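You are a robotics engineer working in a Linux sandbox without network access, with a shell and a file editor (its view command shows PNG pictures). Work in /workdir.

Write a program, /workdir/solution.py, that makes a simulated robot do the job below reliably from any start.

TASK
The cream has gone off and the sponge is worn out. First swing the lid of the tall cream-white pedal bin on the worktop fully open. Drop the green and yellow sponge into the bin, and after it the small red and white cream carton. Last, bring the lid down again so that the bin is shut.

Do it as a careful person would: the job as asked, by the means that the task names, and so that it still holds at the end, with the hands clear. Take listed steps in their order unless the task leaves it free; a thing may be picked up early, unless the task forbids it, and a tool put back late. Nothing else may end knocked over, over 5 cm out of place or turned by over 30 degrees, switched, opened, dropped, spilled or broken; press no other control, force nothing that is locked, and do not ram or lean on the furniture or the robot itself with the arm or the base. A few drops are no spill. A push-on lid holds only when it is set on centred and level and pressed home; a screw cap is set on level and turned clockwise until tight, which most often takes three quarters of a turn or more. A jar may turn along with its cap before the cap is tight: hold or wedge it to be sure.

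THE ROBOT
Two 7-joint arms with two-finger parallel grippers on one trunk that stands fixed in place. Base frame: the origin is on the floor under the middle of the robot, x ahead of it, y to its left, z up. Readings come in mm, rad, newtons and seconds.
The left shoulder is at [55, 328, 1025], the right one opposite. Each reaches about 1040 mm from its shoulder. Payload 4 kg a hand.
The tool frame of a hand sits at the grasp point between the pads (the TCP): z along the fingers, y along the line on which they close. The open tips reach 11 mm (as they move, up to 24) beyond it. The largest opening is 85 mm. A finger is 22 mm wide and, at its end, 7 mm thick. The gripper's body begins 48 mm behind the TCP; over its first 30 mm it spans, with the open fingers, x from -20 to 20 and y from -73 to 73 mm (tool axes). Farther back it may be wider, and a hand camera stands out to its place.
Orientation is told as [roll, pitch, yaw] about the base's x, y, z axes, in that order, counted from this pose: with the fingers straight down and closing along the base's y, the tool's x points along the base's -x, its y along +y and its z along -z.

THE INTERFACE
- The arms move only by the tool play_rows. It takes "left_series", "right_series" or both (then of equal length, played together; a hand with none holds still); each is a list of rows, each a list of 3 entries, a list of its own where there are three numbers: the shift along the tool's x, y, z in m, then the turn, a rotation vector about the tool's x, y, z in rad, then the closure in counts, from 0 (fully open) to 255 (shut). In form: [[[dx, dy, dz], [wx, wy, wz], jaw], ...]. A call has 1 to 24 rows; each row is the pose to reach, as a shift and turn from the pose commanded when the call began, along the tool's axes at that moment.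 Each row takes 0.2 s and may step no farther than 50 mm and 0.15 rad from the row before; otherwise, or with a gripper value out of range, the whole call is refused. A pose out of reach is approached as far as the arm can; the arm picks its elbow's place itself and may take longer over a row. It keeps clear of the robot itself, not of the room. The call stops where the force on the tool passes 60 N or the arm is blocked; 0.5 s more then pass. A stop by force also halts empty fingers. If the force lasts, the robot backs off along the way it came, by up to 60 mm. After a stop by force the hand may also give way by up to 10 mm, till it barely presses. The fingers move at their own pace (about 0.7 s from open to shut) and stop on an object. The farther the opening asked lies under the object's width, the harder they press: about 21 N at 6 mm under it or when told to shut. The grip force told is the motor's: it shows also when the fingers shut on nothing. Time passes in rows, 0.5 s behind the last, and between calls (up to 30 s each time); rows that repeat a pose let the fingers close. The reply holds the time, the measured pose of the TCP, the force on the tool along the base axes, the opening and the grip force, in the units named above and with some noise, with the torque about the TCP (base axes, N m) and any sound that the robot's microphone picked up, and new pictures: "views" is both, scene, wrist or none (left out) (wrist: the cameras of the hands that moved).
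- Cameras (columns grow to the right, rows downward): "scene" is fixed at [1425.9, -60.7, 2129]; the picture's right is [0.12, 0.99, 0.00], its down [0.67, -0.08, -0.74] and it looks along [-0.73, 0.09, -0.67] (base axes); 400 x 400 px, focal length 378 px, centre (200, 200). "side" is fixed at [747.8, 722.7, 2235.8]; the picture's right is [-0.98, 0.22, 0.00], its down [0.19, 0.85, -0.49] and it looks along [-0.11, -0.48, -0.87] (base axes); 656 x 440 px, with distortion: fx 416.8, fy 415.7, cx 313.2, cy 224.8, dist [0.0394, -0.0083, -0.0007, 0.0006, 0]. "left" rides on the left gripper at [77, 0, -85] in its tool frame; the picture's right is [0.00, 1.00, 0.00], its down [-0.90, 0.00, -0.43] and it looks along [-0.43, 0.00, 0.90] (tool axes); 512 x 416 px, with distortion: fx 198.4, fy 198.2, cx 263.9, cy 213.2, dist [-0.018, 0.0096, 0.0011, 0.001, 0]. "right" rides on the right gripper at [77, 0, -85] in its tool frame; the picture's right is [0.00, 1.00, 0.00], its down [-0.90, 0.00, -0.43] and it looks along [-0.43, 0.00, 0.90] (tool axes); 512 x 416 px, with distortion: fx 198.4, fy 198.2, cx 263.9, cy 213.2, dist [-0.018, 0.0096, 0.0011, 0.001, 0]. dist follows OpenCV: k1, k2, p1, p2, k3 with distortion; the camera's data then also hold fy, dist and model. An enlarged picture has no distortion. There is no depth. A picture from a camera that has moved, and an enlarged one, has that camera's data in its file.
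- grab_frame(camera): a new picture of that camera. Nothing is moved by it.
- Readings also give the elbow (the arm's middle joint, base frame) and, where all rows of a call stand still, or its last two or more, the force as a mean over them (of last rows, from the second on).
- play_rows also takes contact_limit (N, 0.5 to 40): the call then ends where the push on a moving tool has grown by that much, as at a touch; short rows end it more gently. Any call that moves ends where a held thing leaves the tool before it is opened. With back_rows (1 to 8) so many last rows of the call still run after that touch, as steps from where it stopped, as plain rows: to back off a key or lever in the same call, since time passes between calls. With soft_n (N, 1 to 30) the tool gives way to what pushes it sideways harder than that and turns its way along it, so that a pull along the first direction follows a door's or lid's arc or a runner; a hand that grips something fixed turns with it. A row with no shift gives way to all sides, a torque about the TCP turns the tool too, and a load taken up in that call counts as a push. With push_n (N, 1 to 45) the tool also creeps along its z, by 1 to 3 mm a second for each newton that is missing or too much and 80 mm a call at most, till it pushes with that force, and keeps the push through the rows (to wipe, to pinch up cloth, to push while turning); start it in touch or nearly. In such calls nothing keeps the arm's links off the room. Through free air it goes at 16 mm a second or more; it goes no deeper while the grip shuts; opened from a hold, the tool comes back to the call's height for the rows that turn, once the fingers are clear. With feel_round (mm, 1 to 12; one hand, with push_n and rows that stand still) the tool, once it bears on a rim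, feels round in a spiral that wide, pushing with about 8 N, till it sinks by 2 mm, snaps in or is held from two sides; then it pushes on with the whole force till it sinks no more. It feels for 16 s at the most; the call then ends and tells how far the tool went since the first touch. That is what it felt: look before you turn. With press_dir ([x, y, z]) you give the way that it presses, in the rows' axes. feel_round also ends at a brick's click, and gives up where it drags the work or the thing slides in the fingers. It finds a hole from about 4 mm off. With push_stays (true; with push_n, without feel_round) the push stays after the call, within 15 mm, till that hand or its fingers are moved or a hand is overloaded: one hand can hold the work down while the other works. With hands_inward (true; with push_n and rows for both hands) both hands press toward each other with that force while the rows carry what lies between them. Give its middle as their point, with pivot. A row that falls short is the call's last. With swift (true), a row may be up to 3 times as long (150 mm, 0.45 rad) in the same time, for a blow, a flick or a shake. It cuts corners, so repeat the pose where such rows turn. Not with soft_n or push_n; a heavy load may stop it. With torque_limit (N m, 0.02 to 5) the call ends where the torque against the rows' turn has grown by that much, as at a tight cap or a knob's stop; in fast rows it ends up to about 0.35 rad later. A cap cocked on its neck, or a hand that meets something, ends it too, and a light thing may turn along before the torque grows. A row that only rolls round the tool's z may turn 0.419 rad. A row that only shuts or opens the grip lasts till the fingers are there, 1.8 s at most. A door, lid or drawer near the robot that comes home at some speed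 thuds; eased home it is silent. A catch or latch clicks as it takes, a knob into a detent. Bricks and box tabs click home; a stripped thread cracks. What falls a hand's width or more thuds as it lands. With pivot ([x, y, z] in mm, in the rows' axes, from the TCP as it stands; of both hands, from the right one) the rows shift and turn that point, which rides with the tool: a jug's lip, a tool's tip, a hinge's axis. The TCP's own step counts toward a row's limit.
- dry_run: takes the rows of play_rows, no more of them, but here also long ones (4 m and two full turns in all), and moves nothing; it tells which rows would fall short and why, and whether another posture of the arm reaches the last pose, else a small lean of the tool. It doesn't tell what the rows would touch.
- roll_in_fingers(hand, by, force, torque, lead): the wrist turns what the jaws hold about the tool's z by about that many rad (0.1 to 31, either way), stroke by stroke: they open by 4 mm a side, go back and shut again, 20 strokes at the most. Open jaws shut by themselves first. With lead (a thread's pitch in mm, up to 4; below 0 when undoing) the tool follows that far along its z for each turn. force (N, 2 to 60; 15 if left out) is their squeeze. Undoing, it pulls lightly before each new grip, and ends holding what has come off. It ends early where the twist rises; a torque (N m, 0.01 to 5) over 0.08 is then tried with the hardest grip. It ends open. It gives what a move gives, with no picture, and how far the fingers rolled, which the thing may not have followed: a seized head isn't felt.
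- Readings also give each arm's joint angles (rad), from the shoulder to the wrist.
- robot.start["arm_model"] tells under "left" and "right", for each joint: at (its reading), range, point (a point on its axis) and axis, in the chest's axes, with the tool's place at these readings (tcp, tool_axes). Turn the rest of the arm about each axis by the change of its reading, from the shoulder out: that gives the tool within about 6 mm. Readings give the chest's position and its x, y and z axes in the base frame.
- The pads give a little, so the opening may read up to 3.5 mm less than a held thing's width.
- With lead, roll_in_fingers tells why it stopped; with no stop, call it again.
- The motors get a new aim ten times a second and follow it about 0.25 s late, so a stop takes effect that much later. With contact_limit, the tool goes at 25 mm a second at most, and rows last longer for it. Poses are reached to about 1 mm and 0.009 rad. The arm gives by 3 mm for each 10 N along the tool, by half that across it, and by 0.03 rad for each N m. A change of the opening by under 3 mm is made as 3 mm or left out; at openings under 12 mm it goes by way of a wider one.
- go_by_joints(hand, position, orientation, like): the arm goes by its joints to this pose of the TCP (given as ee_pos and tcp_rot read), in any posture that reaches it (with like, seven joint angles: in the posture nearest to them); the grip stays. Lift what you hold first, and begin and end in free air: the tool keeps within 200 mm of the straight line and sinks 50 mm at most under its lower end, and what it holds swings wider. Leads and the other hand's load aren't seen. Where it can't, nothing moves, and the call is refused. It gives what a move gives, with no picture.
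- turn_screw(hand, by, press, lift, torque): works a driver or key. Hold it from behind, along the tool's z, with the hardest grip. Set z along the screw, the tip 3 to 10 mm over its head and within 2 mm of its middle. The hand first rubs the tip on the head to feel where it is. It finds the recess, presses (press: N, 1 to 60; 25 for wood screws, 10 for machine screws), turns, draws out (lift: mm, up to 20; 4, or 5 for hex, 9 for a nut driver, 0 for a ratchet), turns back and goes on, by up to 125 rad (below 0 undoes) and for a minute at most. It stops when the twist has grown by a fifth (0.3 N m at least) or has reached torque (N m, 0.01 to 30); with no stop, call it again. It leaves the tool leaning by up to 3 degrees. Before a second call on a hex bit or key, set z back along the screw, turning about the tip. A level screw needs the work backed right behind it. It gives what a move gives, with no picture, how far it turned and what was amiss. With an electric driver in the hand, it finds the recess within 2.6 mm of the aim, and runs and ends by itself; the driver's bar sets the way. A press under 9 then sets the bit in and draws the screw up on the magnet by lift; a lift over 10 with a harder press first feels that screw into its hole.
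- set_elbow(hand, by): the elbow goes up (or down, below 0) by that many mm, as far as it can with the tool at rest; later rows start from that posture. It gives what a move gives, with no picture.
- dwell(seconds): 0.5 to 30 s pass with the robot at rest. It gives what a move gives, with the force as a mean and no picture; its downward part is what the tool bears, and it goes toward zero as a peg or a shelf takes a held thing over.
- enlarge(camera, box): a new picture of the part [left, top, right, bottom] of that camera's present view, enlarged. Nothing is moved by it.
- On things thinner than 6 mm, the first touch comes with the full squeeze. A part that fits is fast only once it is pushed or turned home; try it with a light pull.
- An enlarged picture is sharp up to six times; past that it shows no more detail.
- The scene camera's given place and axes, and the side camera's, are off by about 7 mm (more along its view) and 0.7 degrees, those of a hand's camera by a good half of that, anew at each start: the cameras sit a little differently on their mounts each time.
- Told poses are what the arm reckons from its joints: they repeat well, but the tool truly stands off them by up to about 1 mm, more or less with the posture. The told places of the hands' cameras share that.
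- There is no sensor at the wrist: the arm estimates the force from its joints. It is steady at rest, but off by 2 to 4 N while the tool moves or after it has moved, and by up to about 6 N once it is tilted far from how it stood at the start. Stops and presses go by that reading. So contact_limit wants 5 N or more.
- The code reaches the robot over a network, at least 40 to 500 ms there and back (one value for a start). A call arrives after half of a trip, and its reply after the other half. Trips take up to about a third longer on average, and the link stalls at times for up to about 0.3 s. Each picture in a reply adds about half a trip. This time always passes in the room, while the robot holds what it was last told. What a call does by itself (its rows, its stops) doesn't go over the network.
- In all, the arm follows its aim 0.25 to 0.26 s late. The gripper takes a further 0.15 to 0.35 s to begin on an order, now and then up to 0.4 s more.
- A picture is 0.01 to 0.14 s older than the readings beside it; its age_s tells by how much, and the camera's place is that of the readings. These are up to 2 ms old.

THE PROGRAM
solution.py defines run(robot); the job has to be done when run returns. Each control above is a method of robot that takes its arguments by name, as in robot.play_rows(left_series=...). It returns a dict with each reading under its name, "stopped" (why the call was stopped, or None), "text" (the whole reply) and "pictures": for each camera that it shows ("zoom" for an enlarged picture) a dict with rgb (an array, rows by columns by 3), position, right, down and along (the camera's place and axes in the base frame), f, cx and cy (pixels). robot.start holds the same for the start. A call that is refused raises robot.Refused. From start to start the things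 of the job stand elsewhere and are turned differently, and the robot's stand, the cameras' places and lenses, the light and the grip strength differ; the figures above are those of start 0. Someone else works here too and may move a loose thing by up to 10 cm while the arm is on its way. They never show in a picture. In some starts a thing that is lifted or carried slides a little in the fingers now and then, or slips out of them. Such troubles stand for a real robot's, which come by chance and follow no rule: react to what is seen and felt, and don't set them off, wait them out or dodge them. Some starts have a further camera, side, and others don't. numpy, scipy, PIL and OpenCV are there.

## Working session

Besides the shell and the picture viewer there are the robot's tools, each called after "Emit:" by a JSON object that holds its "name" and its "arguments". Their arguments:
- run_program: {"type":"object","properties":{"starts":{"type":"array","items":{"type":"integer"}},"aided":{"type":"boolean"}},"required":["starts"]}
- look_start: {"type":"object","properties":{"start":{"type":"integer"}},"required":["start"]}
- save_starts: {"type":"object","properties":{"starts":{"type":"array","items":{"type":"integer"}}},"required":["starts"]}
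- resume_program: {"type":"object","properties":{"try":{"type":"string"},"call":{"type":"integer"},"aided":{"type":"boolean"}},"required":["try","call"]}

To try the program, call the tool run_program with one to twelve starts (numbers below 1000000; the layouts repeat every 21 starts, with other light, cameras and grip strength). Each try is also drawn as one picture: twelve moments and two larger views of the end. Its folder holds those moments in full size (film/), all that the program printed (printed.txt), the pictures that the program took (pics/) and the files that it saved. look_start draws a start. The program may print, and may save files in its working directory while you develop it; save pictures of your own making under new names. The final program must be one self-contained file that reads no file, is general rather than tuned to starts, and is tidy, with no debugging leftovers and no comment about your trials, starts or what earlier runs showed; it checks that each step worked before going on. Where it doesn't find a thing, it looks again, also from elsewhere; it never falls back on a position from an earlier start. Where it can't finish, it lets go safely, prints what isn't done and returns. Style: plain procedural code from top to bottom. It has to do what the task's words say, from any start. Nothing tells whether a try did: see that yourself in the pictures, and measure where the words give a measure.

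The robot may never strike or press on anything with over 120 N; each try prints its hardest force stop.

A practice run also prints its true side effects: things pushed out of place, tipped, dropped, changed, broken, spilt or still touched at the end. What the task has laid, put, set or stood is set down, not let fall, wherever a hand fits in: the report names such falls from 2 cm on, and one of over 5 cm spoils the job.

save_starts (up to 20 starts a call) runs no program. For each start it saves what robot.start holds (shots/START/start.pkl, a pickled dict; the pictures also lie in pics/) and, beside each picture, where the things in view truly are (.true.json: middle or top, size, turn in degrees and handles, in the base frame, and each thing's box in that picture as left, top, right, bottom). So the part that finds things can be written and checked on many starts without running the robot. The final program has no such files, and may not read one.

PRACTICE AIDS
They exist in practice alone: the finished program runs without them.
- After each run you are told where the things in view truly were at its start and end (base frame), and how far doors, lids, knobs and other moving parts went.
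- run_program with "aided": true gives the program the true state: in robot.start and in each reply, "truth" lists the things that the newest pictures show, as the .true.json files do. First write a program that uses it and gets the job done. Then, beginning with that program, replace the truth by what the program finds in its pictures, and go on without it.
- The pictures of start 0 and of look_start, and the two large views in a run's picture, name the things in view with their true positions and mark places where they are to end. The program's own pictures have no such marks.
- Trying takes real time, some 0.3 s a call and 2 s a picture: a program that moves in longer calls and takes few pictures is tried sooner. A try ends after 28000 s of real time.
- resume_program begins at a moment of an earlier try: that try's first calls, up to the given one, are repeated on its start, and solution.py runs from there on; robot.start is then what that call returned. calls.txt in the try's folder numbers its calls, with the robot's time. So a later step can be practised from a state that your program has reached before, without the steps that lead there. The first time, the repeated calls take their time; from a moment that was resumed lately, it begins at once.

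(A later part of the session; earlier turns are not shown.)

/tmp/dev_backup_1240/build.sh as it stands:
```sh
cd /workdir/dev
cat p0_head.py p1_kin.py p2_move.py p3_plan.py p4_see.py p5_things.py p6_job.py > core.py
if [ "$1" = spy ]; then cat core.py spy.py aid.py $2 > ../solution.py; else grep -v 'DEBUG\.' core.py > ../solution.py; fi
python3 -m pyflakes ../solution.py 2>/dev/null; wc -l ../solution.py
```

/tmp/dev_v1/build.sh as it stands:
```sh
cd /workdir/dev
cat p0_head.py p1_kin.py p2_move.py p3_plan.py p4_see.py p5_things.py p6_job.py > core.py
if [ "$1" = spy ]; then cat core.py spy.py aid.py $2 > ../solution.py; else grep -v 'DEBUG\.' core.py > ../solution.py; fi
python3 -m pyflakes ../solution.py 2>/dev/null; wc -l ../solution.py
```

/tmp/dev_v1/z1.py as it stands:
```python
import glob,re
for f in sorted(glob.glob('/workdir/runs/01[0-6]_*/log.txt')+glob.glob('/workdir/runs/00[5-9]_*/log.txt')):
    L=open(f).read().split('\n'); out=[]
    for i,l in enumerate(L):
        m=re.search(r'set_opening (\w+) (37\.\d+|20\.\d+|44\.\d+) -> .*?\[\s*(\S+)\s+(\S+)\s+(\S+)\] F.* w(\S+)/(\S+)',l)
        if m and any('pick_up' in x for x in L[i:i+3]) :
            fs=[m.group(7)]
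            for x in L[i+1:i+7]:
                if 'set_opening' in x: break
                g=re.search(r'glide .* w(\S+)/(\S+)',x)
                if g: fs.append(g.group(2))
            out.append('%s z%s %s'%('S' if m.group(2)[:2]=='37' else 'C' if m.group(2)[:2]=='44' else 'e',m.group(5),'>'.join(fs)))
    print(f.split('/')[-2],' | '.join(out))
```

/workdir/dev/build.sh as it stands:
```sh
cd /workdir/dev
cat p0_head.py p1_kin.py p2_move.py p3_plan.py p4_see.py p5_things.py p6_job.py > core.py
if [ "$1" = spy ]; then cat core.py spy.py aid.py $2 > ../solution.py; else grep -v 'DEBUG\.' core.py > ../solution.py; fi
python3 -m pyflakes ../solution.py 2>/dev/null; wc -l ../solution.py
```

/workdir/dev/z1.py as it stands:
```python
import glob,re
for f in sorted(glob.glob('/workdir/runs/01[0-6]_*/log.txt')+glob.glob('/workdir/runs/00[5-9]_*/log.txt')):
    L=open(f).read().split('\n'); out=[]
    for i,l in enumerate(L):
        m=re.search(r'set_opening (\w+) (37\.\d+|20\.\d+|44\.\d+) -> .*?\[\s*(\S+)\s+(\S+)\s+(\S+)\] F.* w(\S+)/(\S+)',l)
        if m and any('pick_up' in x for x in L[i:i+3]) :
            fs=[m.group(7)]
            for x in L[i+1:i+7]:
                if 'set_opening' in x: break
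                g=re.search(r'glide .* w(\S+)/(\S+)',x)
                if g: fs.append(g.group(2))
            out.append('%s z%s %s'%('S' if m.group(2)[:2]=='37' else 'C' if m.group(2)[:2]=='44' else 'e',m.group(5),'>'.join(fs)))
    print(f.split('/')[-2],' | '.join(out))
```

Emit:
{"name": "run_program", "arguments": {"starts": [114,111,30,97], "aided": true}}

```text
start 114: the program ran to its end; ended at 280 s after 118 calls; force stops 0; side effects: none; picture: runs/021_start114/film.png
truly, at the start (base frame, mm): pedal bin lid middle [572.0, -472.0, 1263.0], turned to -0.0 degrees (shut 0.0, open 94.0); sponge middle [768.0, -147.0, 916.0]; pedal bin middle [573.0, -472.0, 1072.0], turned -129.0 degrees; single cream carton middle [296.0, -536.0, 966.0], turned -132.0 degrees; lid middle [296.0, -536.0, 1031.0], turned -132.0 degrees; medium steel bowl middle [452.0, -780.0, 952.0], turned -135.0 degrees; vanilla batter middle [450.0, -784.0, 916.0]; pedal middle [457.0, -377.0, 939.0], turned to -0.0 degrees (shut 0.0, open 6.0)
truly, at the end (base frame, mm): pedal bin lid middle [572.0, -471.0, 1263.0], turned to -0.0 degrees (shut 0.0, open 94.0); sponge middle [613.0, -524.0, 957.0]; pedal bin middle [572.0, -472.0, 1072.0], turned -130.0 degrees; single cream carton middle [542.0, -445.0, 952.0], turned -101.0 degrees; pedal middle [457.0, -377.0, 939.0], turned to -0.0 degrees (shut 0.0, open 6.0)
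truly, parts that move: pedal bin lid turns from 0 (shut) to 94 (open) degrees: -0 at the start, -0 to 94 on the way, -0 at the end; pedal turns from 0 (shut) to 6 (open) degrees: -0 at the start, -0 to -0 on the way, -0 at the end; top left drawer unit drawer slides from 0 (shut) to 475 (open) mm: 0 at the start, 0 to 0 on the way, 0 at the end; middle ring key slides from 0 (shut) to 2 (open) mm: -0 at the start, -0 to -0 on the way, -0 at the end; right ring key slides from 0 (shut) to 2 (open) mm: -0 at the start, -0 to -0 on the way, -0 at the end; front left ring key slides from 0 (shut) to 2 (open) mm: -0 at the start, -0 to -0 on the way, -0 at the end; hob minus key slides from 0 (shut) to 2 (open) mm: -0 at the start, -0 to -0 on the way, -0 at the end; back left ring key slides from 0 (shut) to 2 (open) mm: -0 at the start, -0 to -0 on the way, -0 at the end
The job is done.

start 111: the program ran to its end; ended at 333 s after 147 calls; force stops 0; side effects: none; picture: runs/021_start111/film.png
truly, at the start (base frame, mm): pedal bin lid middle [657.0, 60.0, 1263.0], turned to -0.0 degrees (shut 0.0, open 94.0); sponge middle [700.0, 576.0, 916.0]; pedal bin middle [657.0, 59.0, 1072.0], turned -170.0 degrees; single cream carton middle [683.0, -244.0, 966.0], turned -97.0 degrees; lid middle [683.0, -244.0, 1031.0], turned -97.0 degrees; pedal middle [630.0, 207.0, 939.0], turned to -0.0 degrees (shut 0.0, open 6.0)
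truly, at the end (base frame, mm): pedal bin lid middle [656.0, 60.0, 1263.0], turned to -0.0 degrees (shut 0.0, open 94.0); sponge middle [665.0, 26.0, 957.0]; pedal bin middle [657.0, 59.0, 1072.0], turned -170.0 degrees; single cream carton middle [628.0, -8.0, 952.0], turned -16.0 degrees
truly, parts that move: pedal bin lid turns from 0 (shut) to 94 (open) degrees: -0 at the start, -0 to 94 on the way, -0 at the end; pedal turns from 0 (shut) to 6 (open) degrees: -0 at the start, -0 to -0 on the way, -0 at the end; top left drawer unit drawer slides from 0 (shut) to 475 (open) mm: 0 at the start, 0 to 0 on the way, 0 at the end; hob power key slides from 0 (shut) to 2 (open) mm: -0 at the start, -0 to -0 on the way, -0 at the end; back left ring key slides from 0 (shut) to 2 (open) mm: -0 at the start, -0 to -0 on the way, -0 at the end; front left ring key slides from 0 (shut) to 2 (open) mm: -0 at the start, -0 to -0 on the way, -0 at the end; middle ring key slides from 0 (shut) to 2 (open) mm: -0 at the start, -0 to -0 on the way, -0 at the end; second left drawer unit drawer slides from 0 (shut) to 475 (open) mm: 0 at the start, 0 to 0 on the way, 0 at the end
The job is done.

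start 30: the program ran to its end; ended at 252 s after 138 calls; force stops 0; side effects: none; picture: runs/021_start30/film.png
truly, at the start (base frame, mm): pedal bin lid middle [572.0, -472.0, 1263.0], turned to -0.0 degrees (shut 0.0, open 94.0); sponge middle [768.0, -147.0, 916.0]; pedal bin middle [573.0, -472.0, 1072.0], turned -129.0 degrees; single cream carton middle [296.0, -536.0, 966.0], turned -132.0 degrees; lid middle [296.0, -536.0, 1031.0], turned -132.0 degrees; medium steel bowl middle [452.0, -780.0, 952.0], turned -135.0 degrees; vanilla batter middle [450.0, -784.0, 916.0]; pedal middle [457.0, -377.0, 939.0], turned to -0.0 degrees (shut 0.0, open 6.0)
truly, at the end (base frame, mm): pedal bin lid middle [572.0, -472.0, 1263.0], turned to -0.0 degrees (shut 0.0, open 94.0); sponge middle [650.0, -449.0, 971.0]; pedal bin middle [572.0, -472.0, 1072.0], turned -129.0 degrees; single cream carton middle [551.0, -506.0, 952.0], turned 121.0 degrees; pedal middle [457.0, -377.0, 939.0], turned to -0.0 degrees (shut 0.0, open 6.0); lid middle [521.0, -449.0, 951.0], turned 121.0 degrees
truly, parts that move: pedal bin lid turns from 0 (shut) to 94 (open) degrees: -0 at the start, -0 to 94 on the way, -0 at the end; pedal turns from 0 (shut) to 6 (open) degrees: -0 at the start, -0 to -0 on the way, -0 at the end; top left drawer unit drawer slides from 0 (shut) to 475 (open) mm: 0 at the start, 0 to 0 on the way, 0 at the end; middle ring key slides from 0 (shut) to 2 (open) mm: -0 at the start, -0 to -0 on the way, -0 at the end; right ring key slides from 0 (shut) to 2 (open) mm: -0 at the start, -0 to -0 on the way, -0 at the end; front left ring key slides from 0 (shut) to 2 (open) mm: -0 at the start, -0 to -0 on the way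, -0 at the end; hob minus key slides from 0 (shut) to 2 (open) mm: -0 at the start, -0 to -0 on the way, -0 at the end; back left ring key slides from 0 (shut) to 2 (open) mm: -0 at the start, -0 to -0 on the way, -0 at the end
The job is done.

start 97: the program ran to its end; ended at 224 s after 115 calls; force stops 0; side effects: none; picture: runs/021_start97/film.png
truly, at the start (base frame, mm): pedal bin lid middle [700.0, 41.0, 1263.0], turned to -0.0 degrees (shut 0.0, open 94.0); sponge middle [657.0, 471.0, 916.0]; pedal bin middle [700.0, 40.0, 1072.0], turned -180.0 degrees; single cream carton middle [660.0, -288.0, 966.0], turned -9.0 degrees; lid middle [660.0, -288.0, 1031.0], turned -10.0 degrees; pedal middle [700.0, 190.0, 939.0], turned to -0.0 degrees (shut 0.0, open 6.0)
truly, at the end (base frame, mm): pedal bin lid middle [700.0, 41.0, 1263.0], turned to -0.0 degrees (shut 0.0, open 94.0); sponge middle [748.0, 88.0, 968.0]; pedal bin middle [700.0, 40.0, 1072.0], turned 180.0 degrees; single cream carton middle [655.0, 92.0, 952.0], turned 42.0 degrees
truly, parts that move: pedal bin lid turns from 0 (shut) to 94 (open) degrees: -0 at the start, -0 to 94 on the way, -0 at the end; pedal turns from 0 (shut) to 6 (open) degrees: -0 at the start, -0 to -0 on the way, -0 at the end; top left drawer unit drawer slides from 0 (shut) to 475 (open) mm: 0 at the start, 0 to 0 on the way, 0 at the end; back left ring key slides from 0 (shut) to 2 (open) mm: -0 at the start, -0 to -0 on the way, -0 at the end; front left ring key slides from 0 (shut) to 2 (open) mm: -0 at the start, -0 to -0 on the way, -0 at the end; middle ring key slides from 0 (shut) to 2 (open) mm: -0 at the start, -0 to -0 on the way, -0 at the end; hob power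 key slides from 0 (shut) to 2 (open) mm: -0 at the start, -0 to -0 on the way, -0 at the end; right ring key slides from 0 (shut) to 2 (open) mm: -0 at the start, -0 to -0 on the way, -0 at the end
The job is done.
```

```bash
cd /workdir/dev; sed -i "s#for f in sorted(.*#for f in sorted(glob.glob('/workdir/runs/'+__import__('sys').argv[1]+'/log.txt')):#" z1.py; python3 z1.py '021_*'; N=8 python3 lg.py '021_*' | cut -c1-200; for s in 114 111 30 97; do grep -h -A2 "set_opening .* 37" ../runs/021_start$s/log.txt | cut -c1-150; done
```

```text
021_start111 S z936. 7.4>4.3>4.2 | C z1001. 21.2>0.1 | C z1000. 20.7>20.9>21.2
021_start114 S z936. 7.6>4.7>4.2 | C z1000. 43.6>43.8>43.6
021_start30 S z936. 6.7>3.0>2.3 | C z1000. 44.6>44.6>44.9
021_start97 S z936. 7.2>4.3>4.5 | C z1001. 41.3>41.0>41.4
021_start30 t 238.5 mg=52 sh=0.77 tab=-3/2/0 pl=sr,sr,gr,gr,sr,sr mv=1.00 lid=94.0,0.0 sp=.95,.94,.96,.88,.91,.81 err=-1/-5,-1/-1 in=5594,1280
      63.5 go_by_joints right -> False want [ 0.82 -1.09 1.25 1.99 2.61 -1.12 -0.08] got [ 0.25 -0.69 0.41 1.73 0.84 0.41 -0. ] cpu0
      65.0 go_by_joints right -> False want [ 0.89 -1.01 1.23 1.75 2.58 -1.23 -0.19] got [ 0.53 -0.57 0.64 1.46 0.79 0.47 0.14] cpu0
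      66.8 go_by_joints right -> False want [ 0.98 -1.05 1.33 1.61 2.65 -1.32 -0.19] got [ 0.86 -0.52 0.99 1.32 0.76 0.41 0.25] cpu0
      68.3 go_by_joints right -> False want [ 0.82 -1.09 1.25 1.99 2.61 -1.12 -0.08] got [ 0.91 -0.4 1.24 1.48 0.75 0.11 0.12] cpu0
      69.6 go_by_joints right -> False want [ 0.98 -1.05 1.33 1.61 2.65 -1.32 -0.19] got [ 1.15 -0.43 1.44 1.38 0.78 0.13 0.16] cpu0
      69.6 travel right -> False cpu2
      81.8 go_by_joints right -> False want [ 0.78 -1. 1.33 1.99 2.51 -1.2 0.04] got [ 0.24 -0.66 0.45 1.73 0.79 0.38 0.06] cpu0
      83.5 go_by_joints right -> False want [ 0.86 -0.92 1.32 1.76 2.48 -1.3 -0.09] got [ 0.54 -0.55 0.69 1.46 0.74 0.45 0.2 ] cpu0
     ... 11 odd lines
021_start97 t 216.0 mg=53 sh=0.72 tab=-2/3/0 pl=sr,gl,gr,sr mv=0.99 lid=94.0,0.0 sp=.93,.94,.95,.92,.92,.97 err=-4/0,-4/1 in=13725,0,424
      161.4 shows_in_bin -> False {area:0.00} cpu0
021_start111 t 323.2 mg=55 sh=0.75 tab=1/-1/0 pl=sr,gl,gr,gr,sr mv=0.99 lid=94.0,0.0 sp=.91,.83,.87,.80,.95,.94,.82,1,.95 err=-2/-1,0/-3,-1/-1 in=10414,0,14
      174.2 glide right -> False [ 682. -247. 1065.] F[0.7, 0.4, -1.1] w44.3/0.1 stopped in row 5 (right hand): the held thing left the tool; the commanded
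      174.2 carry_over_bin -> False cpu0
      223.1 shows_in_bin -> False {area:0.00} cpu0
      237.5 shows_in_bin -> False {area:14.03} cpu0
      237.5 look_into_bin -> False cpu1
      241.2 spot [scene right left side] -> None cpu2
      249.3 spot [right] -> None cpu1
      255.8 spot [left] -> None cpu0
     ... 13 odd lines
021_start114 t 271.5 mg=68 sh=0.8 tab=0/2/0 pl=sr,gr,gr,sr,sr mv=1.00 lid=94.0,0.0 sp=.95,.94,.96,.70,.87,.75 err=0/-1,-2/3 in=11232,1797
      74.2 go_by_joints right -> False want [-2.06 0.63 -1.55 1.44 2.22 -1.47 -0.1 ] got [-0.61 -0.12 -0.46 1.54 0.78 0.33 -0.06] cpu0
      213.9 foresee -> None strain [0.] spare 0.60 jump 0.16 gap -21 cpu0
      271.5 go_by_joints right -> False want [ 0. -0.5 0. 1.6 0. 1.2 0. ] got [ 0.1 -0.52 0.93 1.91 1.44 -0.86 -0.04] cpu0
  70.2      set_opening right 41.78 -> 41.20  [ 370. -329. 1330.] F[0.8, -1.2, -1.9] w41.2/0.0   cpu0
  74.2        go_by_joints right -> False  want [-2.06  0.63 -1.55  1.44  2.22 -1.47 -0.1 ] got [-0.61 -0.12 -0.46  1.54  0.78  0.33 -0.06] cpu0
  86.0    go_to_tab -> [right [19]]   cpu1
--
 152.9      set_opening right 37.80 -> 39.20  [ 765. -151.  936.] F[0.4, 0.3, 3.6] w39.2/7.6   cpu0
 152.9    pick_up -> [right ~]   cpu3
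 155.0      glide right -> True  [ 765. -150. 1018.] F[1.6, -0.2, -2.1] w38.5/4.7   cpu0
--
 210.6      set_opening right 34.50 -> 34.00  [ 370. -329. 1330.] F[1.3, 1.2, -1.9] w34.0/0.0   cpu0
 213.9      POSTURE [ 1.44 -0.72  1.53  1.14 -0.64  0.75  1.06] got [ 1.47 -0.81  1.37  1.13 -0.35  0.69  0.89]
 213.9      foresee -> None  strain [0.] spare 0.60 jump 0.16 gap -21 cpu0
 130.7      set_opening left 37.80 -> 39.30  [695. 576. 936.] F[2.5, 0.2, 3.9] w39.3/7.4   cpu0
 130.7    pick_up -> [left ~]   cpu4
 132.7      glide left -> True  [ 695.  576. 1017.] F[2.6, 1.3, 2.2] w38.9/4.3   cpu0
--
 283.1      set_opening right 26 -> 26.00  [ 370. -328. 1330.] F[-0.2, 0.2, 0.9] w26.0/0.0   cpu0
 288.1    go_to_tab -> [right [19]]   cpu1
 288.1      bin_has_moved -> False {here:749.61 best:749.61 shift:[-8. -8.  0.]}  cpu1
  78.4      set_opening right 34.50 -> 34.50  [ 370. -328. 1330.] F[1.0, -1.4, 0.2] w34.5/0.0   cpu0
  81.8        go_by_joints right -> False  want [ 0.78 -1.    1.33  1.99  2.51 -1.2   0.04] got [ 0.24 -0.66  0.45  1.73  0.79  0.38  0.06] cpu0
  83.5        go_by_joints right -> False  want [ 0.86 -0.92  1.32  1.76  2.48 -1.3  -0.09] got [ 0.54 -0.55  0.69  1.46  0.74  0.45  0.2 ] cpu0
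--
 151.5      set_opening right 37.80 -> 39.20  [ 765. -154.  936.] F[-0.9, -2.6, 2.8] w39.2/6.7   cpu0
 151.5    pick_up -> [right ~]   cpu4
 153.2      glide right -> True  [ 765. -154. 1018.] F[0.5, -0.9, -1.2] w38.5/3.0   cpu0
--
 194.1      set_opening right 34.50 -> 34.80  [ 370. -328. 1330.] F[0.6, -1.7, 1.2] w34.8/0.1   cpu0
 197.3      POSTURE [ 1.62 -0.64  1.73  0.78 -0.44  1.07  0.87] got [ 1.63 -0.73  1.49  0.77 -0.14  1.04  0.75]
 197.3      foresee -> None  strain [0.] spare 0.61 jump 0.16 gap -26 cpu0
 115.4      set_opening left 37.80 -> 39.20  [651. 470. 936.] F[1.0, 0.3, 3.7] w39.2/7.2   cpu0
 115.4    pick_up -> [left ~]   cpu4
 117.2      glide left -> True  [ 650.  469. 1018.] F[0.8, -0.3, -0.5] w38.4/4.3   cpu0
```

```bash
cd /workdir/dev; bash build.sh; cp ../solution.py clean_v2.py; diff clean_v1.py clean_v2.py; grep -n -i -E "debug|truth|open\(|aided|pickle|json" ../solution.py; awk 'length>100' ../solution.py | wc -l
```

```text
1511 ../solution.py
19a20
> LIFT = 85.0  # straight up with a gripped thing, which clears the pedal
419c420
<     return NOW[hand + "_gripper_force"] > 2
---
>     return NOW[hand + "_gripper_force"] > 0.7
607c608
<             rise = 0 if tall else 35 * np.sin(np.radians(abs(slant))) + abs(lean) / 15
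---
>             rise = 0 if tall else 18 * np.sin(np.radians(abs(slant))) + abs(lean) / 15
612c613
<             out.append((p, r, abs(lean) / (60 if tall else 30) + abs(slant) / 8, back))
---
>             out.append((p, r, abs(lean) / (60 if tall else 30) + (slant / 9) ** 2, back))
631,633c632,635
<         behind, beside, before = (goal + along * front + (BIN_RADIUS + room) * sideways
<                                   for along in (-175 - room / 2, -140, -120 + room / 2))
<         for vias in ([], [before], [beside], [behind, before]):
---
>         far, behind, beside, before = (
>             goal + along * front + (BIN_RADIUS + room) * sideways
>             for along in (-200 - room, -175 - room / 2, -140, -120 + room / 2))
>         for vias in ([], [before], [beside], [behind, before], [far, before]):
701c703
<         lifted = solve(hand, trail[:1], p + 50 * UP, r, 6)[0][0]
---
>         lifted = solve(hand, trail[:1], p + LIFT * UP, r, 6)[0][0]
1443c1445
<     way = [(p + 50 * UP, r)]
---
>     way = [(p + LIFT * UP, r)]
310:def is_open(a, b, is_free):
339:            if is_open(before, after, is_free):
344:                if is_open(before, q, is_free) and is_open(q, after, is_free):
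378:        if is_open(firsts[a], lasts[b], is_free):
1026:def mouth_is_open(views):
1288:    if mouth_is_open(views):
0
```

Emit:
{"name": "run_program", "arguments": {"starts": [117,118,119,120,121,122,123,124,125,126,127,128]}}

```text
start 117: the program ran to its end; ended at 212 s after 109 calls; force stops 0; side effects: none; picture: runs/022_start117/film.png
truly, at the start (base frame, mm): pedal bin lid middle [666.0, 126.0, 1263.0], turned to -0.0 degrees (shut 0.0, open 94.0); sponge middle [647.0, 629.0, 916.0]; pedal bin middle [667.0, 126.0, 1072.0], turned -104.0 degrees; single cream carton middle [753.0, -395.0, 966.0], turned -174.0 degrees; pedal middle [522.0, 163.0, 939.0], turned to -0.0 degrees (shut 0.0, open 6.0); lid middle [753.0, -395.0, 1031.0], turned -174.0 degrees
truly, at the end (base frame, mm): pedal bin lid middle [665.0, 126.0, 1263.0], turned to -0.0 degrees (shut 0.0, open 94.0); sponge middle [711.0, 139.0, 940.0]; pedal bin middle [666.0, 126.0, 1072.0], turned -104.0 degrees; single cream carton middle [607.0, 128.0, 952.0], turned -17.0 degrees
truly, parts that move: pedal bin lid turns from 0 (shut) to 94 (open) degrees: -0 at the start, -0 to 94 on the way, -0 at the end; pedal turns from 0 (shut) to 6 (open) degrees: -0 at the start, -0 to -0 on the way, -0 at the end; top left drawer unit drawer slides from 0 (shut) to 475 (open) mm: 0 at the start, 0 to 0 on the way, 0 at the end; second left drawer unit drawer slides from 0 (shut) to 475 (open) mm: 0 at the start, 0 to 0 on the way, 0 at the end; hob power key slides from 0 (shut) to 2 (open) mm: -0 at the start, -0 to -0 on the way, -0 at the end; back left ring key slides from 0 (shut) to 2 (open) mm: -0 at the start, -0 to -0 on the way, -0 at the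 end; front left ring key slides from 0 (shut) to 2 (open) mm: -0 at the start, -0 to -0 on the way, -0 at the end; middle ring key slides from 0 (shut) to 2 (open) mm: -0 at the start, -0 to -0 on the way, -0 at the end
The job is done.

start 118: the program ran to its end; ended at 255 s after 135 calls; force stops 0; side effects: none; picture: runs/022_start118/film.png
truly, at the start (base frame, mm): pedal bin lid middle [700.0, 41.0, 1263.0], turned to -0.0 degrees (shut 0.0, open 94.0); sponge middle [657.0, 471.0, 916.0]; pedal bin middle [700.0, 40.0, 1072.0], turned -180.0 degrees; single cream carton middle [660.0, -288.0, 966.0], turned -9.0 degrees; lid middle [660.0, -288.0, 1031.0], turned -10.0 degrees; pedal middle [700.0, 190.0, 939.0], turned to -0.0 degrees (shut 0.0, open 6.0)
truly, at the end (base frame, mm): pedal bin lid middle [700.0, 41.0, 1263.0], turned to -0.0 degrees (shut 0.0, open 94.0); sponge middle [741.0, 16.0, 940.0]; pedal bin middle [700.0, 40.0, 1072.0], turned -180.0 degrees; single cream carton middle [677.0, 70.0, 952.0], turned -132.0 degrees
truly, parts that move: pedal bin lid turns from 0 (shut) to 94 (open) degrees: -0 at the start, -0 to 94 on the way, -0 at the end; pedal turns from 0 (shut) to 6 (open) degrees: -0 at the start, -0 to -0 on the way, -0 at the end; top left drawer unit drawer slides from 0 (shut) to 475 (open) mm: 0 at the start, 0 to 0 on the way, 0 at the end; back left ring key slides from 0 (shut) to 2 (open) mm: -0 at the start, -0 to -0 on the way, -0 at the end; front left ring key slides from 0 (shut) to 2 (open) mm: -0 at the start, -0 to -0 on the way, -0 at the end; hob power key slides from 0 (shut) to 2 (open) mm: -0 at the start, -0 to -0 on the way, -0 at the end; middle ring key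 slides from 0 (shut) to 2 (open) mm: -0 at the start, -0 to -0 on the way, -0 at the end; right ring key slides from 0 (shut) to 2 (open) mm: -0 at the start, -0 to -0 on the way, -0 at the end
The job is done.

start 119: the program ran to its end; ended at 297 s after 116 calls; force stops 0; side effects: none; picture: runs/022_start119/film.png
truly, at the start (base frame, mm): pedal bin lid middle [686.0, 45.0, 1263.0], turned to -0.0 degrees (shut 0.0, open 94.0); sponge middle [753.0, 306.0, 916.0]; pedal bin middle [686.0, 46.0, 1072.0], turned -1.0 degrees; single cream carton middle [763.0, -402.0, 966.0], turned 72.0 degrees; lid middle [763.0, -402.0, 1031.0], turned 72.0 degrees; pedal middle [683.0, -104.0, 939.0], turned to -0.0 degrees (shut 0.0, open 6.0)
truly, at the end (base frame, mm): pedal bin lid middle [686.0, 45.0, 1263.0], turned to -0.0 degrees (shut 0.0, open 94.0); sponge middle [724.0, -33.0, 957.0]; pedal bin middle [686.0, 46.0, 1072.0], turned -1.0 degrees; single cream carton middle [645.0, 25.0, 952.0], turned 92.0 degrees
truly, parts that move: pedal bin lid turns from 0 (shut) to 94 (open) degrees: -0 at the start, -0 to 94 on the way, -0 at the end; pedal turns from 0 (shut) to 6 (open) degrees: -0 at the start, -0 to -0 on the way, -0 at the end; top left drawer unit drawer slides from 0 (shut) to 475 (open) mm: 0 at the start, 0 to 0 on the way, 0 at the end; front left ring key slides from 0 (shut) to 2 (open) mm: -0 at the start, -0 to -0 on the way, -0 at the end; middle ring key slides from 0 (shut) to 2 (open) mm: -0 at the start, -0 to -0 on the way, -0 at the end; back left ring key slides from 0 (shut) to 2 (open) mm: -0 at the start, -0 to -0 on the way, -0 at the end; right ring key slides from 0 (shut) to 2 (open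) mm: -0 at the start, -0 to -0 on the way, -0 at the end; hob power key slides from 0 (shut) to 2 (open) mm: -0 at the start, -0 to -0 on the way, -0 at the end
The job is done.

start 120: the program ran to its end; ended at 239 s after 111 calls; force stops 0; side effects: none; picture: runs/022_start120/film.png
truly, at the start (base frame, mm): pedal bin lid middle [655.0, -105.0, 1263.0], turned to -0.0 degrees (shut 0.0, open 94.0); sponge middle [643.0, 388.0, 916.0]; pedal bin middle [655.0, -106.0, 1072.0], turned 173.0 degrees; single cream carton middle [739.0, -487.0, 966.0], turned -179.0 degrees; lid middle [739.0, -487.0, 1031.0], turned -179.0 degrees
truly, at the end (base frame, mm): pedal bin lid middle [655.0, -105.0, 1263.0], turned to -0.0 degrees (shut 0.0, open 94.0); sponge middle [710.0, -78.0, 940.0]; pedal bin middle [655.0, -106.0, 1072.0], turned 173.0 degrees; single cream carton middle [631.0, -142.0, 952.0], turned 121.0 degrees
truly, parts that move: pedal bin lid turns from 0 (shut) to 94 (open) degrees: -0 at the start, -0 to 94 on the way, -0 at the end; pedal turns from 0 (shut) to 6 (open) degrees: -0 at the start, -0 to -0 on the way, -0 at the end; top left drawer unit drawer slides from 0 (shut) to 475 (open) mm: 0 at the start, 0 to 0 on the way, 0 at the end; back left ring key slides from 0 (shut) to 2 (open) mm: -0 at the start, -0 to -0 on the way, -0 at the end; hob power key slides from 0 (shut) to 2 (open) mm: -0 at the start, -0 to -0 on the way, -0 at the end; front left ring key slides from 0 (shut) to 2 (open) mm: -0 at the start, -0 to -0 on the way, -0 at the end; second left drawer unit drawer slides from 0 (shut) to 475 (open) mm: 0 at the start, 0 to 0 on the way, 0 at the end; middle ring key slides from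 0 (shut) to 2 (open) mm: -0 at the start, -0 to -0 on the way, -0 at the end
The job is done.

start 121: the program ran to its end; ended at 244 s after 129 calls; force stops 0; side effects: none; picture: runs/022_start121/film.png
truly, at the start (base frame, mm): pedal bin lid middle [712.0, 51.0, 1263.0], turned to -0.0 degrees (shut 0.0, open 94.0); sponge middle [647.0, 373.0, 916.0]; pedal bin middle [712.0, 50.0, 1072.0], turned -176.0 degrees; single cream carton middle [612.0, -252.0, 966.0], turned -151.0 degrees; lid middle [612.0, -252.0, 1031.0], turned -151.0 degrees; pedal middle [701.0, 200.0, 939.0], turned to -0.0 degrees (shut 0.0, open 6.0)
truly, at the end (base frame, mm): pedal bin lid middle [712.0, 50.0, 1263.0], turned to -0.0 degrees (shut 0.0, open 94.0); sponge middle [747.0, 22.0, 940.0]; pedal bin middle [712.0, 49.0, 1072.0], turned -176.0 degrees; single cream carton middle [678.0, 8.0, 952.0], turned 114.0 degrees
truly, parts that move: pedal bin lid turns from 0 (shut) to 94 (open) degrees: -0 at the start, -0 to 94 on the way, -0 at the end; pedal turns from 0 (shut) to 6 (open) degrees: -0 at the start, -0 to -0 on the way, -0 at the end; top left drawer unit drawer slides from 0 (shut) to 475 (open) mm: 0 at the start, 0 to 0 on the way, 0 at the end; second left drawer unit drawer slides from 0 (shut) to 475 (open) mm: 0 at the start, 0 to 0 on the way, 0 at the end; right ring key slides from 0 (shut) to 2 (open) mm: -0 at the start, -0 to -0 on the way, -0 at the end; middle ring key slides from 0 (shut) to 2 (open) mm: -0 at the start, -0 to -0 on the way, -0 at the end; front left ring key slides from 0 (shut) to 2 (open) mm: -0 at the start, -0 to -0 on the way, -0 at the end; hob minus key slides from 0 (shut) to 2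 (open) mm: -0 at the start, -0 to -0 on the way, -0 at the end
The job is done.

start 122: the program ran to its end; ended at 227 s after 105 calls; force stops 0; side effects: none; picture: runs/022_start122/film.png
truly, at the start (base frame, mm): pedal bin lid middle [627.0, 74.0, 1263.0], turned to -0.0 degrees (shut 0.0, open 94.0); sponge middle [629.0, 473.0, 916.0]; pedal bin middle [627.0, 75.0, 1072.0], turned -18.0 degrees; single cream carton middle [550.0, -419.0, 966.0], turned 45.0 degrees; lid middle [550.0, -419.0, 1031.0], turned 45.0 degrees; pedal middle [579.0, -67.0, 939.0], turned to -0.0 degrees (shut 0.0, open 6.0)
truly, at the end (base frame, mm): pedal bin lid middle [626.0, 74.0, 1263.0], turned to -0.0 degrees (shut 0.0, open 94.0); sponge middle [688.0, 43.0, 957.0]; pedal bin middle [626.0, 75.0, 1072.0], turned -18.0 degrees; single cream carton middle [595.0, 101.0, 952.0], turned 74.0 degrees
truly, parts that move: pedal bin lid turns from 0 (shut) to 94 (open) degrees: -0 at the start, -0 to 94 on the way, -0 at the end; pedal turns from 0 (shut) to 6 (open) degrees: -0 at the start, -0 to -0 on the way, -0 at the end; top left drawer unit drawer slides from 0 (shut) to 475 (open) mm: 0 at the start, 0 to 0 on the way, 0 at the end; hob power key slides from 0 (shut) to 2 (open) mm: -0 at the start, -0 to -0 on the way, -0 at the end; back left ring key slides from 0 (shut) to 2 (open) mm: -0 at the start, -0 to -0 on the way, -0 at the end; front left ring key slides from 0 (shut) to 2 (open) mm: -0 at the start, -0 to -0 on the way, -0 at the end; middle ring key slides from 0 (shut) to 2 (open) mm: -0 at the start, -0 to -0 on the way, -0 at the end; second left drawer unit drawer slides from 0 (shut) to 475 (open) mm: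 0 at the start, 0 to 0 on the way, 0 at the end
The job is done.

start 123: the program ran to its end; ended at 268 s after 142 calls; force stops 0; side effects: none; picture: runs/022_start123/film.png
truly, at the start (base frame, mm): pedal bin lid middle [750.0, 41.0, 1263.0], turned to -0.0 degrees (shut 0.0, open 94.0); sponge middle [641.0, 265.0, 916.0]; pedal bin middle [750.0, 40.0, 1072.0], turned -180.0 degrees; single cream carton middle [598.0, -285.0, 966.0], turned -177.0 degrees; lid middle [598.0, -285.0, 1031.0], turned -177.0 degrees; pedal middle [750.0, 190.0, 939.0], turned to -0.0 degrees (shut 0.0, open 6.0)
truly, at the end (base frame, mm): pedal bin lid middle [749.0, 41.0, 1263.0], turned to -0.0 degrees (shut 0.0, open 94.0); sponge middle [796.0, -2.0, 940.0]; pedal bin middle [749.0, 40.0, 1072.0], turned -180.0 degrees; single cream carton middle [720.0, 76.0, 952.0], turned -89.0 degrees
truly, parts that move: pedal bin lid turns from 0 (shut) to 94 (open) degrees: -0 at the start, -0 to 94 on the way, -0 at the end; pedal turns from 0 (shut) to 6 (open) degrees: -0 at the start, -0 to -0 on the way, -0 at the end; top left drawer unit drawer slides from 0 (shut) to 475 (open) mm: 0 at the start, 0 to 0 on the way, 0 at the end; hob minus key slides from 0 (shut) to 2 (open) mm: -0 at the start, -0 to -0 on the way, -0 at the end; right ring key slides from 0 (shut) to 2 (open) mm: -0 at the start, -0 to -0 on the way, -0 at the end; hob plus key slides from 0 (shut) to 2 (open) mm: -0 at the start, -0 to -0 on the way, -0 at the end; middle ring key slides from 0 (shut) to 2 (open) mm: -0 at the start, -0 to -0 on the way, -0 at the end; front left ring key slides from 0 (shut) to 2 (open) mm: -0 at the start, -0 to -0 on the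 way, -0 at the end
The job is done.

start 124: the program ran to its end; ended at 237 s after 109 calls; force stops 0; side effects: none; picture: runs/022_start124/film.png
truly, at the start (base frame, mm): pedal bin lid middle [664.0, 11.0, 1263.0], turned to -0.0 degrees (shut 0.0, open 94.0); sponge middle [604.0, 335.0, 916.0]; pedal bin middle [664.0, 12.0, 1072.0], turned -3.0 degrees; single cream carton middle [622.0, -236.0, 966.0], turned 109.0 degrees; lid middle [622.0, -236.0, 1031.0], turned 109.0 degrees; pedal middle [656.0, -138.0, 939.0], turned to -0.0 degrees (shut 0.0, open 6.0)
truly, at the end (base frame, mm): pedal bin lid middle [664.0, 11.0, 1263.0], turned to -0.0 degrees (shut 0.0, open 94.0); sponge middle [617.0, 55.0, 940.0]; pedal bin middle [664.0, 12.0, 1072.0], turned -3.0 degrees; single cream carton middle [653.0, -31.0, 952.0], turned 126.0 degrees
truly, parts that move: pedal bin lid turns from 0 (shut) to 94 (open) degrees: -0 at the start, -0 to 94 on the way, -0 at the end; pedal turns from 0 (shut) to 6 (open) degrees: -0 at the start, -0 to -0 on the way, -0 at the end; top left drawer unit drawer slides from 0 (shut) to 475 (open) mm: 0 at the start, 0 to 0 on the way, 0 at the end; right ring key slides from 0 (shut) to 2 (open) mm: -0 at the start, -0 to -0 on the way, -0 at the end; middle ring key slides from 0 (shut) to 2 (open) mm: -0 at the start, -0 to -0 on the way, -0 at the end; front left ring key slides from 0 (shut) to 2 (open) mm: -0 at the start, -0 to -0 on the way, -0 at the end; hob minus key slides from 0 (shut) to 2 (open) mm: -0 at the start, -0 to -0 on the way, -0 at the end; back left ring key slides from 0 (shut) to 2 (open) mm: -0 at the start, -0 to -0 on the way, -0 at the end
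The job is done.

start 125: the program ran to its end; ended at 242 s after 121 calls; force stops 0; side effects: none; picture: runs/022_start125/film.png
truly, at the start (base frame, mm): pedal bin lid middle [654.0, 114.0, 1263.0], turned to -0.0 degrees (shut 0.0, open 94.0); sponge middle [734.0, 416.0, 916.0]; pedal bin middle [654.0, 113.0, 1072.0], turned -175.0 degrees; single cream carton middle [823.0, -251.0, 966.0], turned 22.0 degrees; pedal middle [642.0, 263.0, 939.0], turned to -0.0 degrees (shut 0.0, open 6.0)
truly, at the end (base frame, mm): pedal bin lid middle [653.0, 114.0, 1263.0], turned to -0.0 degrees (shut 0.0, open 94.0); sponge middle [721.0, 117.0, 947.0]; pedal bin middle [654.0, 113.0, 1072.0], turned -175.0 degrees; single cream carton middle [608.0, 100.0, 952.0], turned 108.0 degrees
truly, parts that move: pedal bin lid turns from 0 (shut) to 94 (open) degrees: -0 at the start, -0 to 94 on the way, -0 at the end; pedal turns from 0 (shut) to 6 (open) degrees: -0 at the start, -0 to -0 on the way, -0 at the end; hob plus key slides from 0 (shut) to 2 (open) mm: -0 at the start, -0 to -0 on the way, -0 at the end; hob minus key slides from 0 (shut) to 2 (open) mm: -0 at the start, -0 to -0 on the way, -0 at the end; right ring key slides from 0 (shut) to 2 (open) mm: -0 at the start, -0 to -0 on the way, -0 at the end; middle ring key slides from 0 (shut) to 2 (open) mm: -0 at the start, -0 to -0 on the way, -0 at the end; front left ring key slides from 0 (shut) to 2 (open) mm: -0 at the start, -0 to -0 on the way, -0 at the end; top left drawer unit drawer slides from 0 (shut) to 475 (open) mm: 0 at the start, 0 to 0 on the way, 0 at the end
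The job is done.

start 126: the program ran to its end; ended at 247 s after 119 calls; force stops 0; side effects: none; picture: runs/022_start126/film.png
truly, at the start (base frame, mm): pedal bin lid middle [777.0, 37.0, 1263.0], turned to -0.0 degrees (shut 0.0, open 94.0); sponge middle [663.0, 557.0, 916.0]; pedal bin middle [777.0, 38.0, 1072.0], turned 6.0 degrees; single cream carton middle [682.0, -447.0, 966.0], turned 4.0 degrees; lid middle [682.0, -447.0, 1031.0], turned 4.0 degrees
truly, at the end (base frame, mm): pedal bin lid middle [777.0, 37.0, 1263.0], turned to -0.0 degrees (shut 0.0, open 94.0); sponge middle [725.0, 67.0, 940.0]; pedal bin middle [777.0, 38.0, 1072.0], turned 6.0 degrees; single cream carton middle [761.0, -29.0, 952.0], turned -97.0 degrees
truly, parts that move: pedal bin lid turns from 0 (shut) to 94 (open) degrees: -0 at the start, -0 to 94 on the way, -0 at the end; pedal turns from 0 (shut) to 6 (open) degrees: -0 at the start, -0 to -0 on the way, -0 at the end; top left drawer unit drawer slides from 0 (shut) to 475 (open) mm: 0 at the start, 0 to 0 on the way, 0 at the end; hob power key slides from 0 (shut) to 2 (open) mm: -0 at the start, -0 to -0 on the way, -0 at the end; second left drawer unit drawer slides from 0 (shut) to 475 (open) mm: 0 at the start, 0 to 0 on the way, 0 at the end; back left ring key slides from 0 (shut) to 2 (open) mm: -0 at the start, -0 to -0 on the way, -0 at the end; front left ring key slides from 0 (shut) to 2 (open) mm: -0 at the start, -0 to -0 on the way, -0 at the end; middle ring key slides from 0 (shut) to 2 (open) mm: -0 at the start, -0 to -0 on the way, -0 at the end
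The job is done.

start 127: the program ran to its end; ended at 225 s after 113 calls; force stops 0; side effects: none; picture: runs/022_start127/film.png
truly, at the start (base frame, mm): pedal bin lid middle [709.0, -145.0, 1263.0], turned to -0.0 degrees (shut 0.0, open 94.0); sponge middle [439.0, 258.0, 916.0]; pedal bin middle [710.0, -145.0, 1072.0], turned -94.0 degrees; single cream carton middle [414.0, -497.0, 966.0], turned -7.0 degrees; lid middle [414.0, -497.0, 1031.0], turned -7.0 degrees; pedal middle [560.0, -135.0, 939.0], turned to -0.0 degrees (shut 0.0, open 6.0); top left drawer unit drawer middle [627.0, 330.0, 779.0], slid to 0.0 (shut 0.0, open 475.0); teaspoon middle [675.0, 120.0, 907.0], turned -96.0 degrees; medium steel bowl middle [771.0, -432.0, 952.0], turned -90.0 degrees
truly, at the end (base frame, mm): pedal bin lid middle [709.0, -145.0, 1263.0], turned to -0.0 degrees (shut 0.0, open 94.0); sponge middle [766.0, -180.0, 957.0]; pedal bin middle [710.0, -145.0, 1072.0], turned -94.0 degrees; single cream carton middle [649.0, -139.0, 994.0], turned 140.0 degrees
truly, parts that move: pedal bin lid turns from 0 (shut) to 94 (open) degrees: -0 at the start, -0 to 94 on the way, -0 at the end; pedal turns from 0 (shut) to 6 (open) degrees: -0 at the start, -0 to -0 on the way, -0 at the end; top left drawer unit drawer slides from 0 (shut) to 475 (open) mm: 0 at the start, 0 to 0 on the way, 0 at the end; back left ring key slides from 0 (shut) to 2 (open) mm: -0 at the start, -0 to -0 on the way, -0 at the end; front left ring key slides from 0 (shut) to 2 (open) mm: -0 at the start, -0 to -0 on the way, -0 at the end; hob power key slides from 0 (shut) to 2 (open) mm: -0 at the start, -0 to -0 on the way, -0 at the end;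 middle ring key slides from 0 (shut) to 2 (open) mm: -0 at the start, -0 to -0 on the way, -0 at the end; right ring key slides from 0 (shut) to 2 (open) mm: -0 at the start, -0 to -0 on the way, -0 at the end
The job is done.

start 128: the program ran to its end; ended at 221 s after 118 calls; force stops 0; side effects: none; picture: runs/022_start128/film.png
truly, at the start (base frame, mm): pedal bin lid middle [602.0, -27.0, 1263.0], turned to -0.0 degrees (shut 0.0, open 94.0); sponge middle [576.0, 290.0, 916.0]; pedal bin middle [602.0, -28.0, 1072.0], turned -179.0 degrees; single cream carton middle [547.0, -307.0, 966.0], turned 153.0 degrees; lid middle [547.0, -307.0, 1031.0], turned 153.0 degrees; pedal middle [600.0, 122.0, 939.0], turned to -0.0 degrees (shut 0.0, open 6.0)
truly, at the end (base frame, mm): pedal bin lid middle [602.0, -27.0, 1263.0], turned to -0.0 degrees (shut 0.0, open 94.0); sponge middle [588.0, 25.0, 940.0]; pedal bin middle [602.0, -28.0, 1072.0], turned -179.0 degrees; single cream carton middle [606.0, -67.0, 952.0], turned -51.0 degrees
truly, parts that move: pedal bin lid turns from 0 (shut) to 94 (open) degrees: -0 at the start, -0 to 94 on the way, -0 at the end; pedal turns from 0 (shut) to 6 (open) degrees: -0 at the start, -0 to -0 on the way, -0 at the end; top left drawer unit drawer slides from 0 (shut) to 475 (open) mm: 0 at the start, 0 to 0 on the way, 0 at the end; back left ring key slides from 0 (shut) to 2 (open) mm: -0 at the start, -0 to -0 on the way, -0 at the end; hob power key slides from 0 (shut) to 2 (open) mm: -0 at the start, -0 to -0 on the way, -0 at the end; front left ring key slides from 0 (shut) to 2 (open) mm: -0 at the start, -0 to -0 on the way, -0 at the end; second left drawer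 unit drawer slides from 0 (shut) to 475 (open) mm: 0 at the start, 0 to 0 on the way, 0 at the end; middle ring key slides from 0 (shut) to 2 (open) mm: -0 at the start, -0 to -0 on the way, -0 at the end
The job is done.
```

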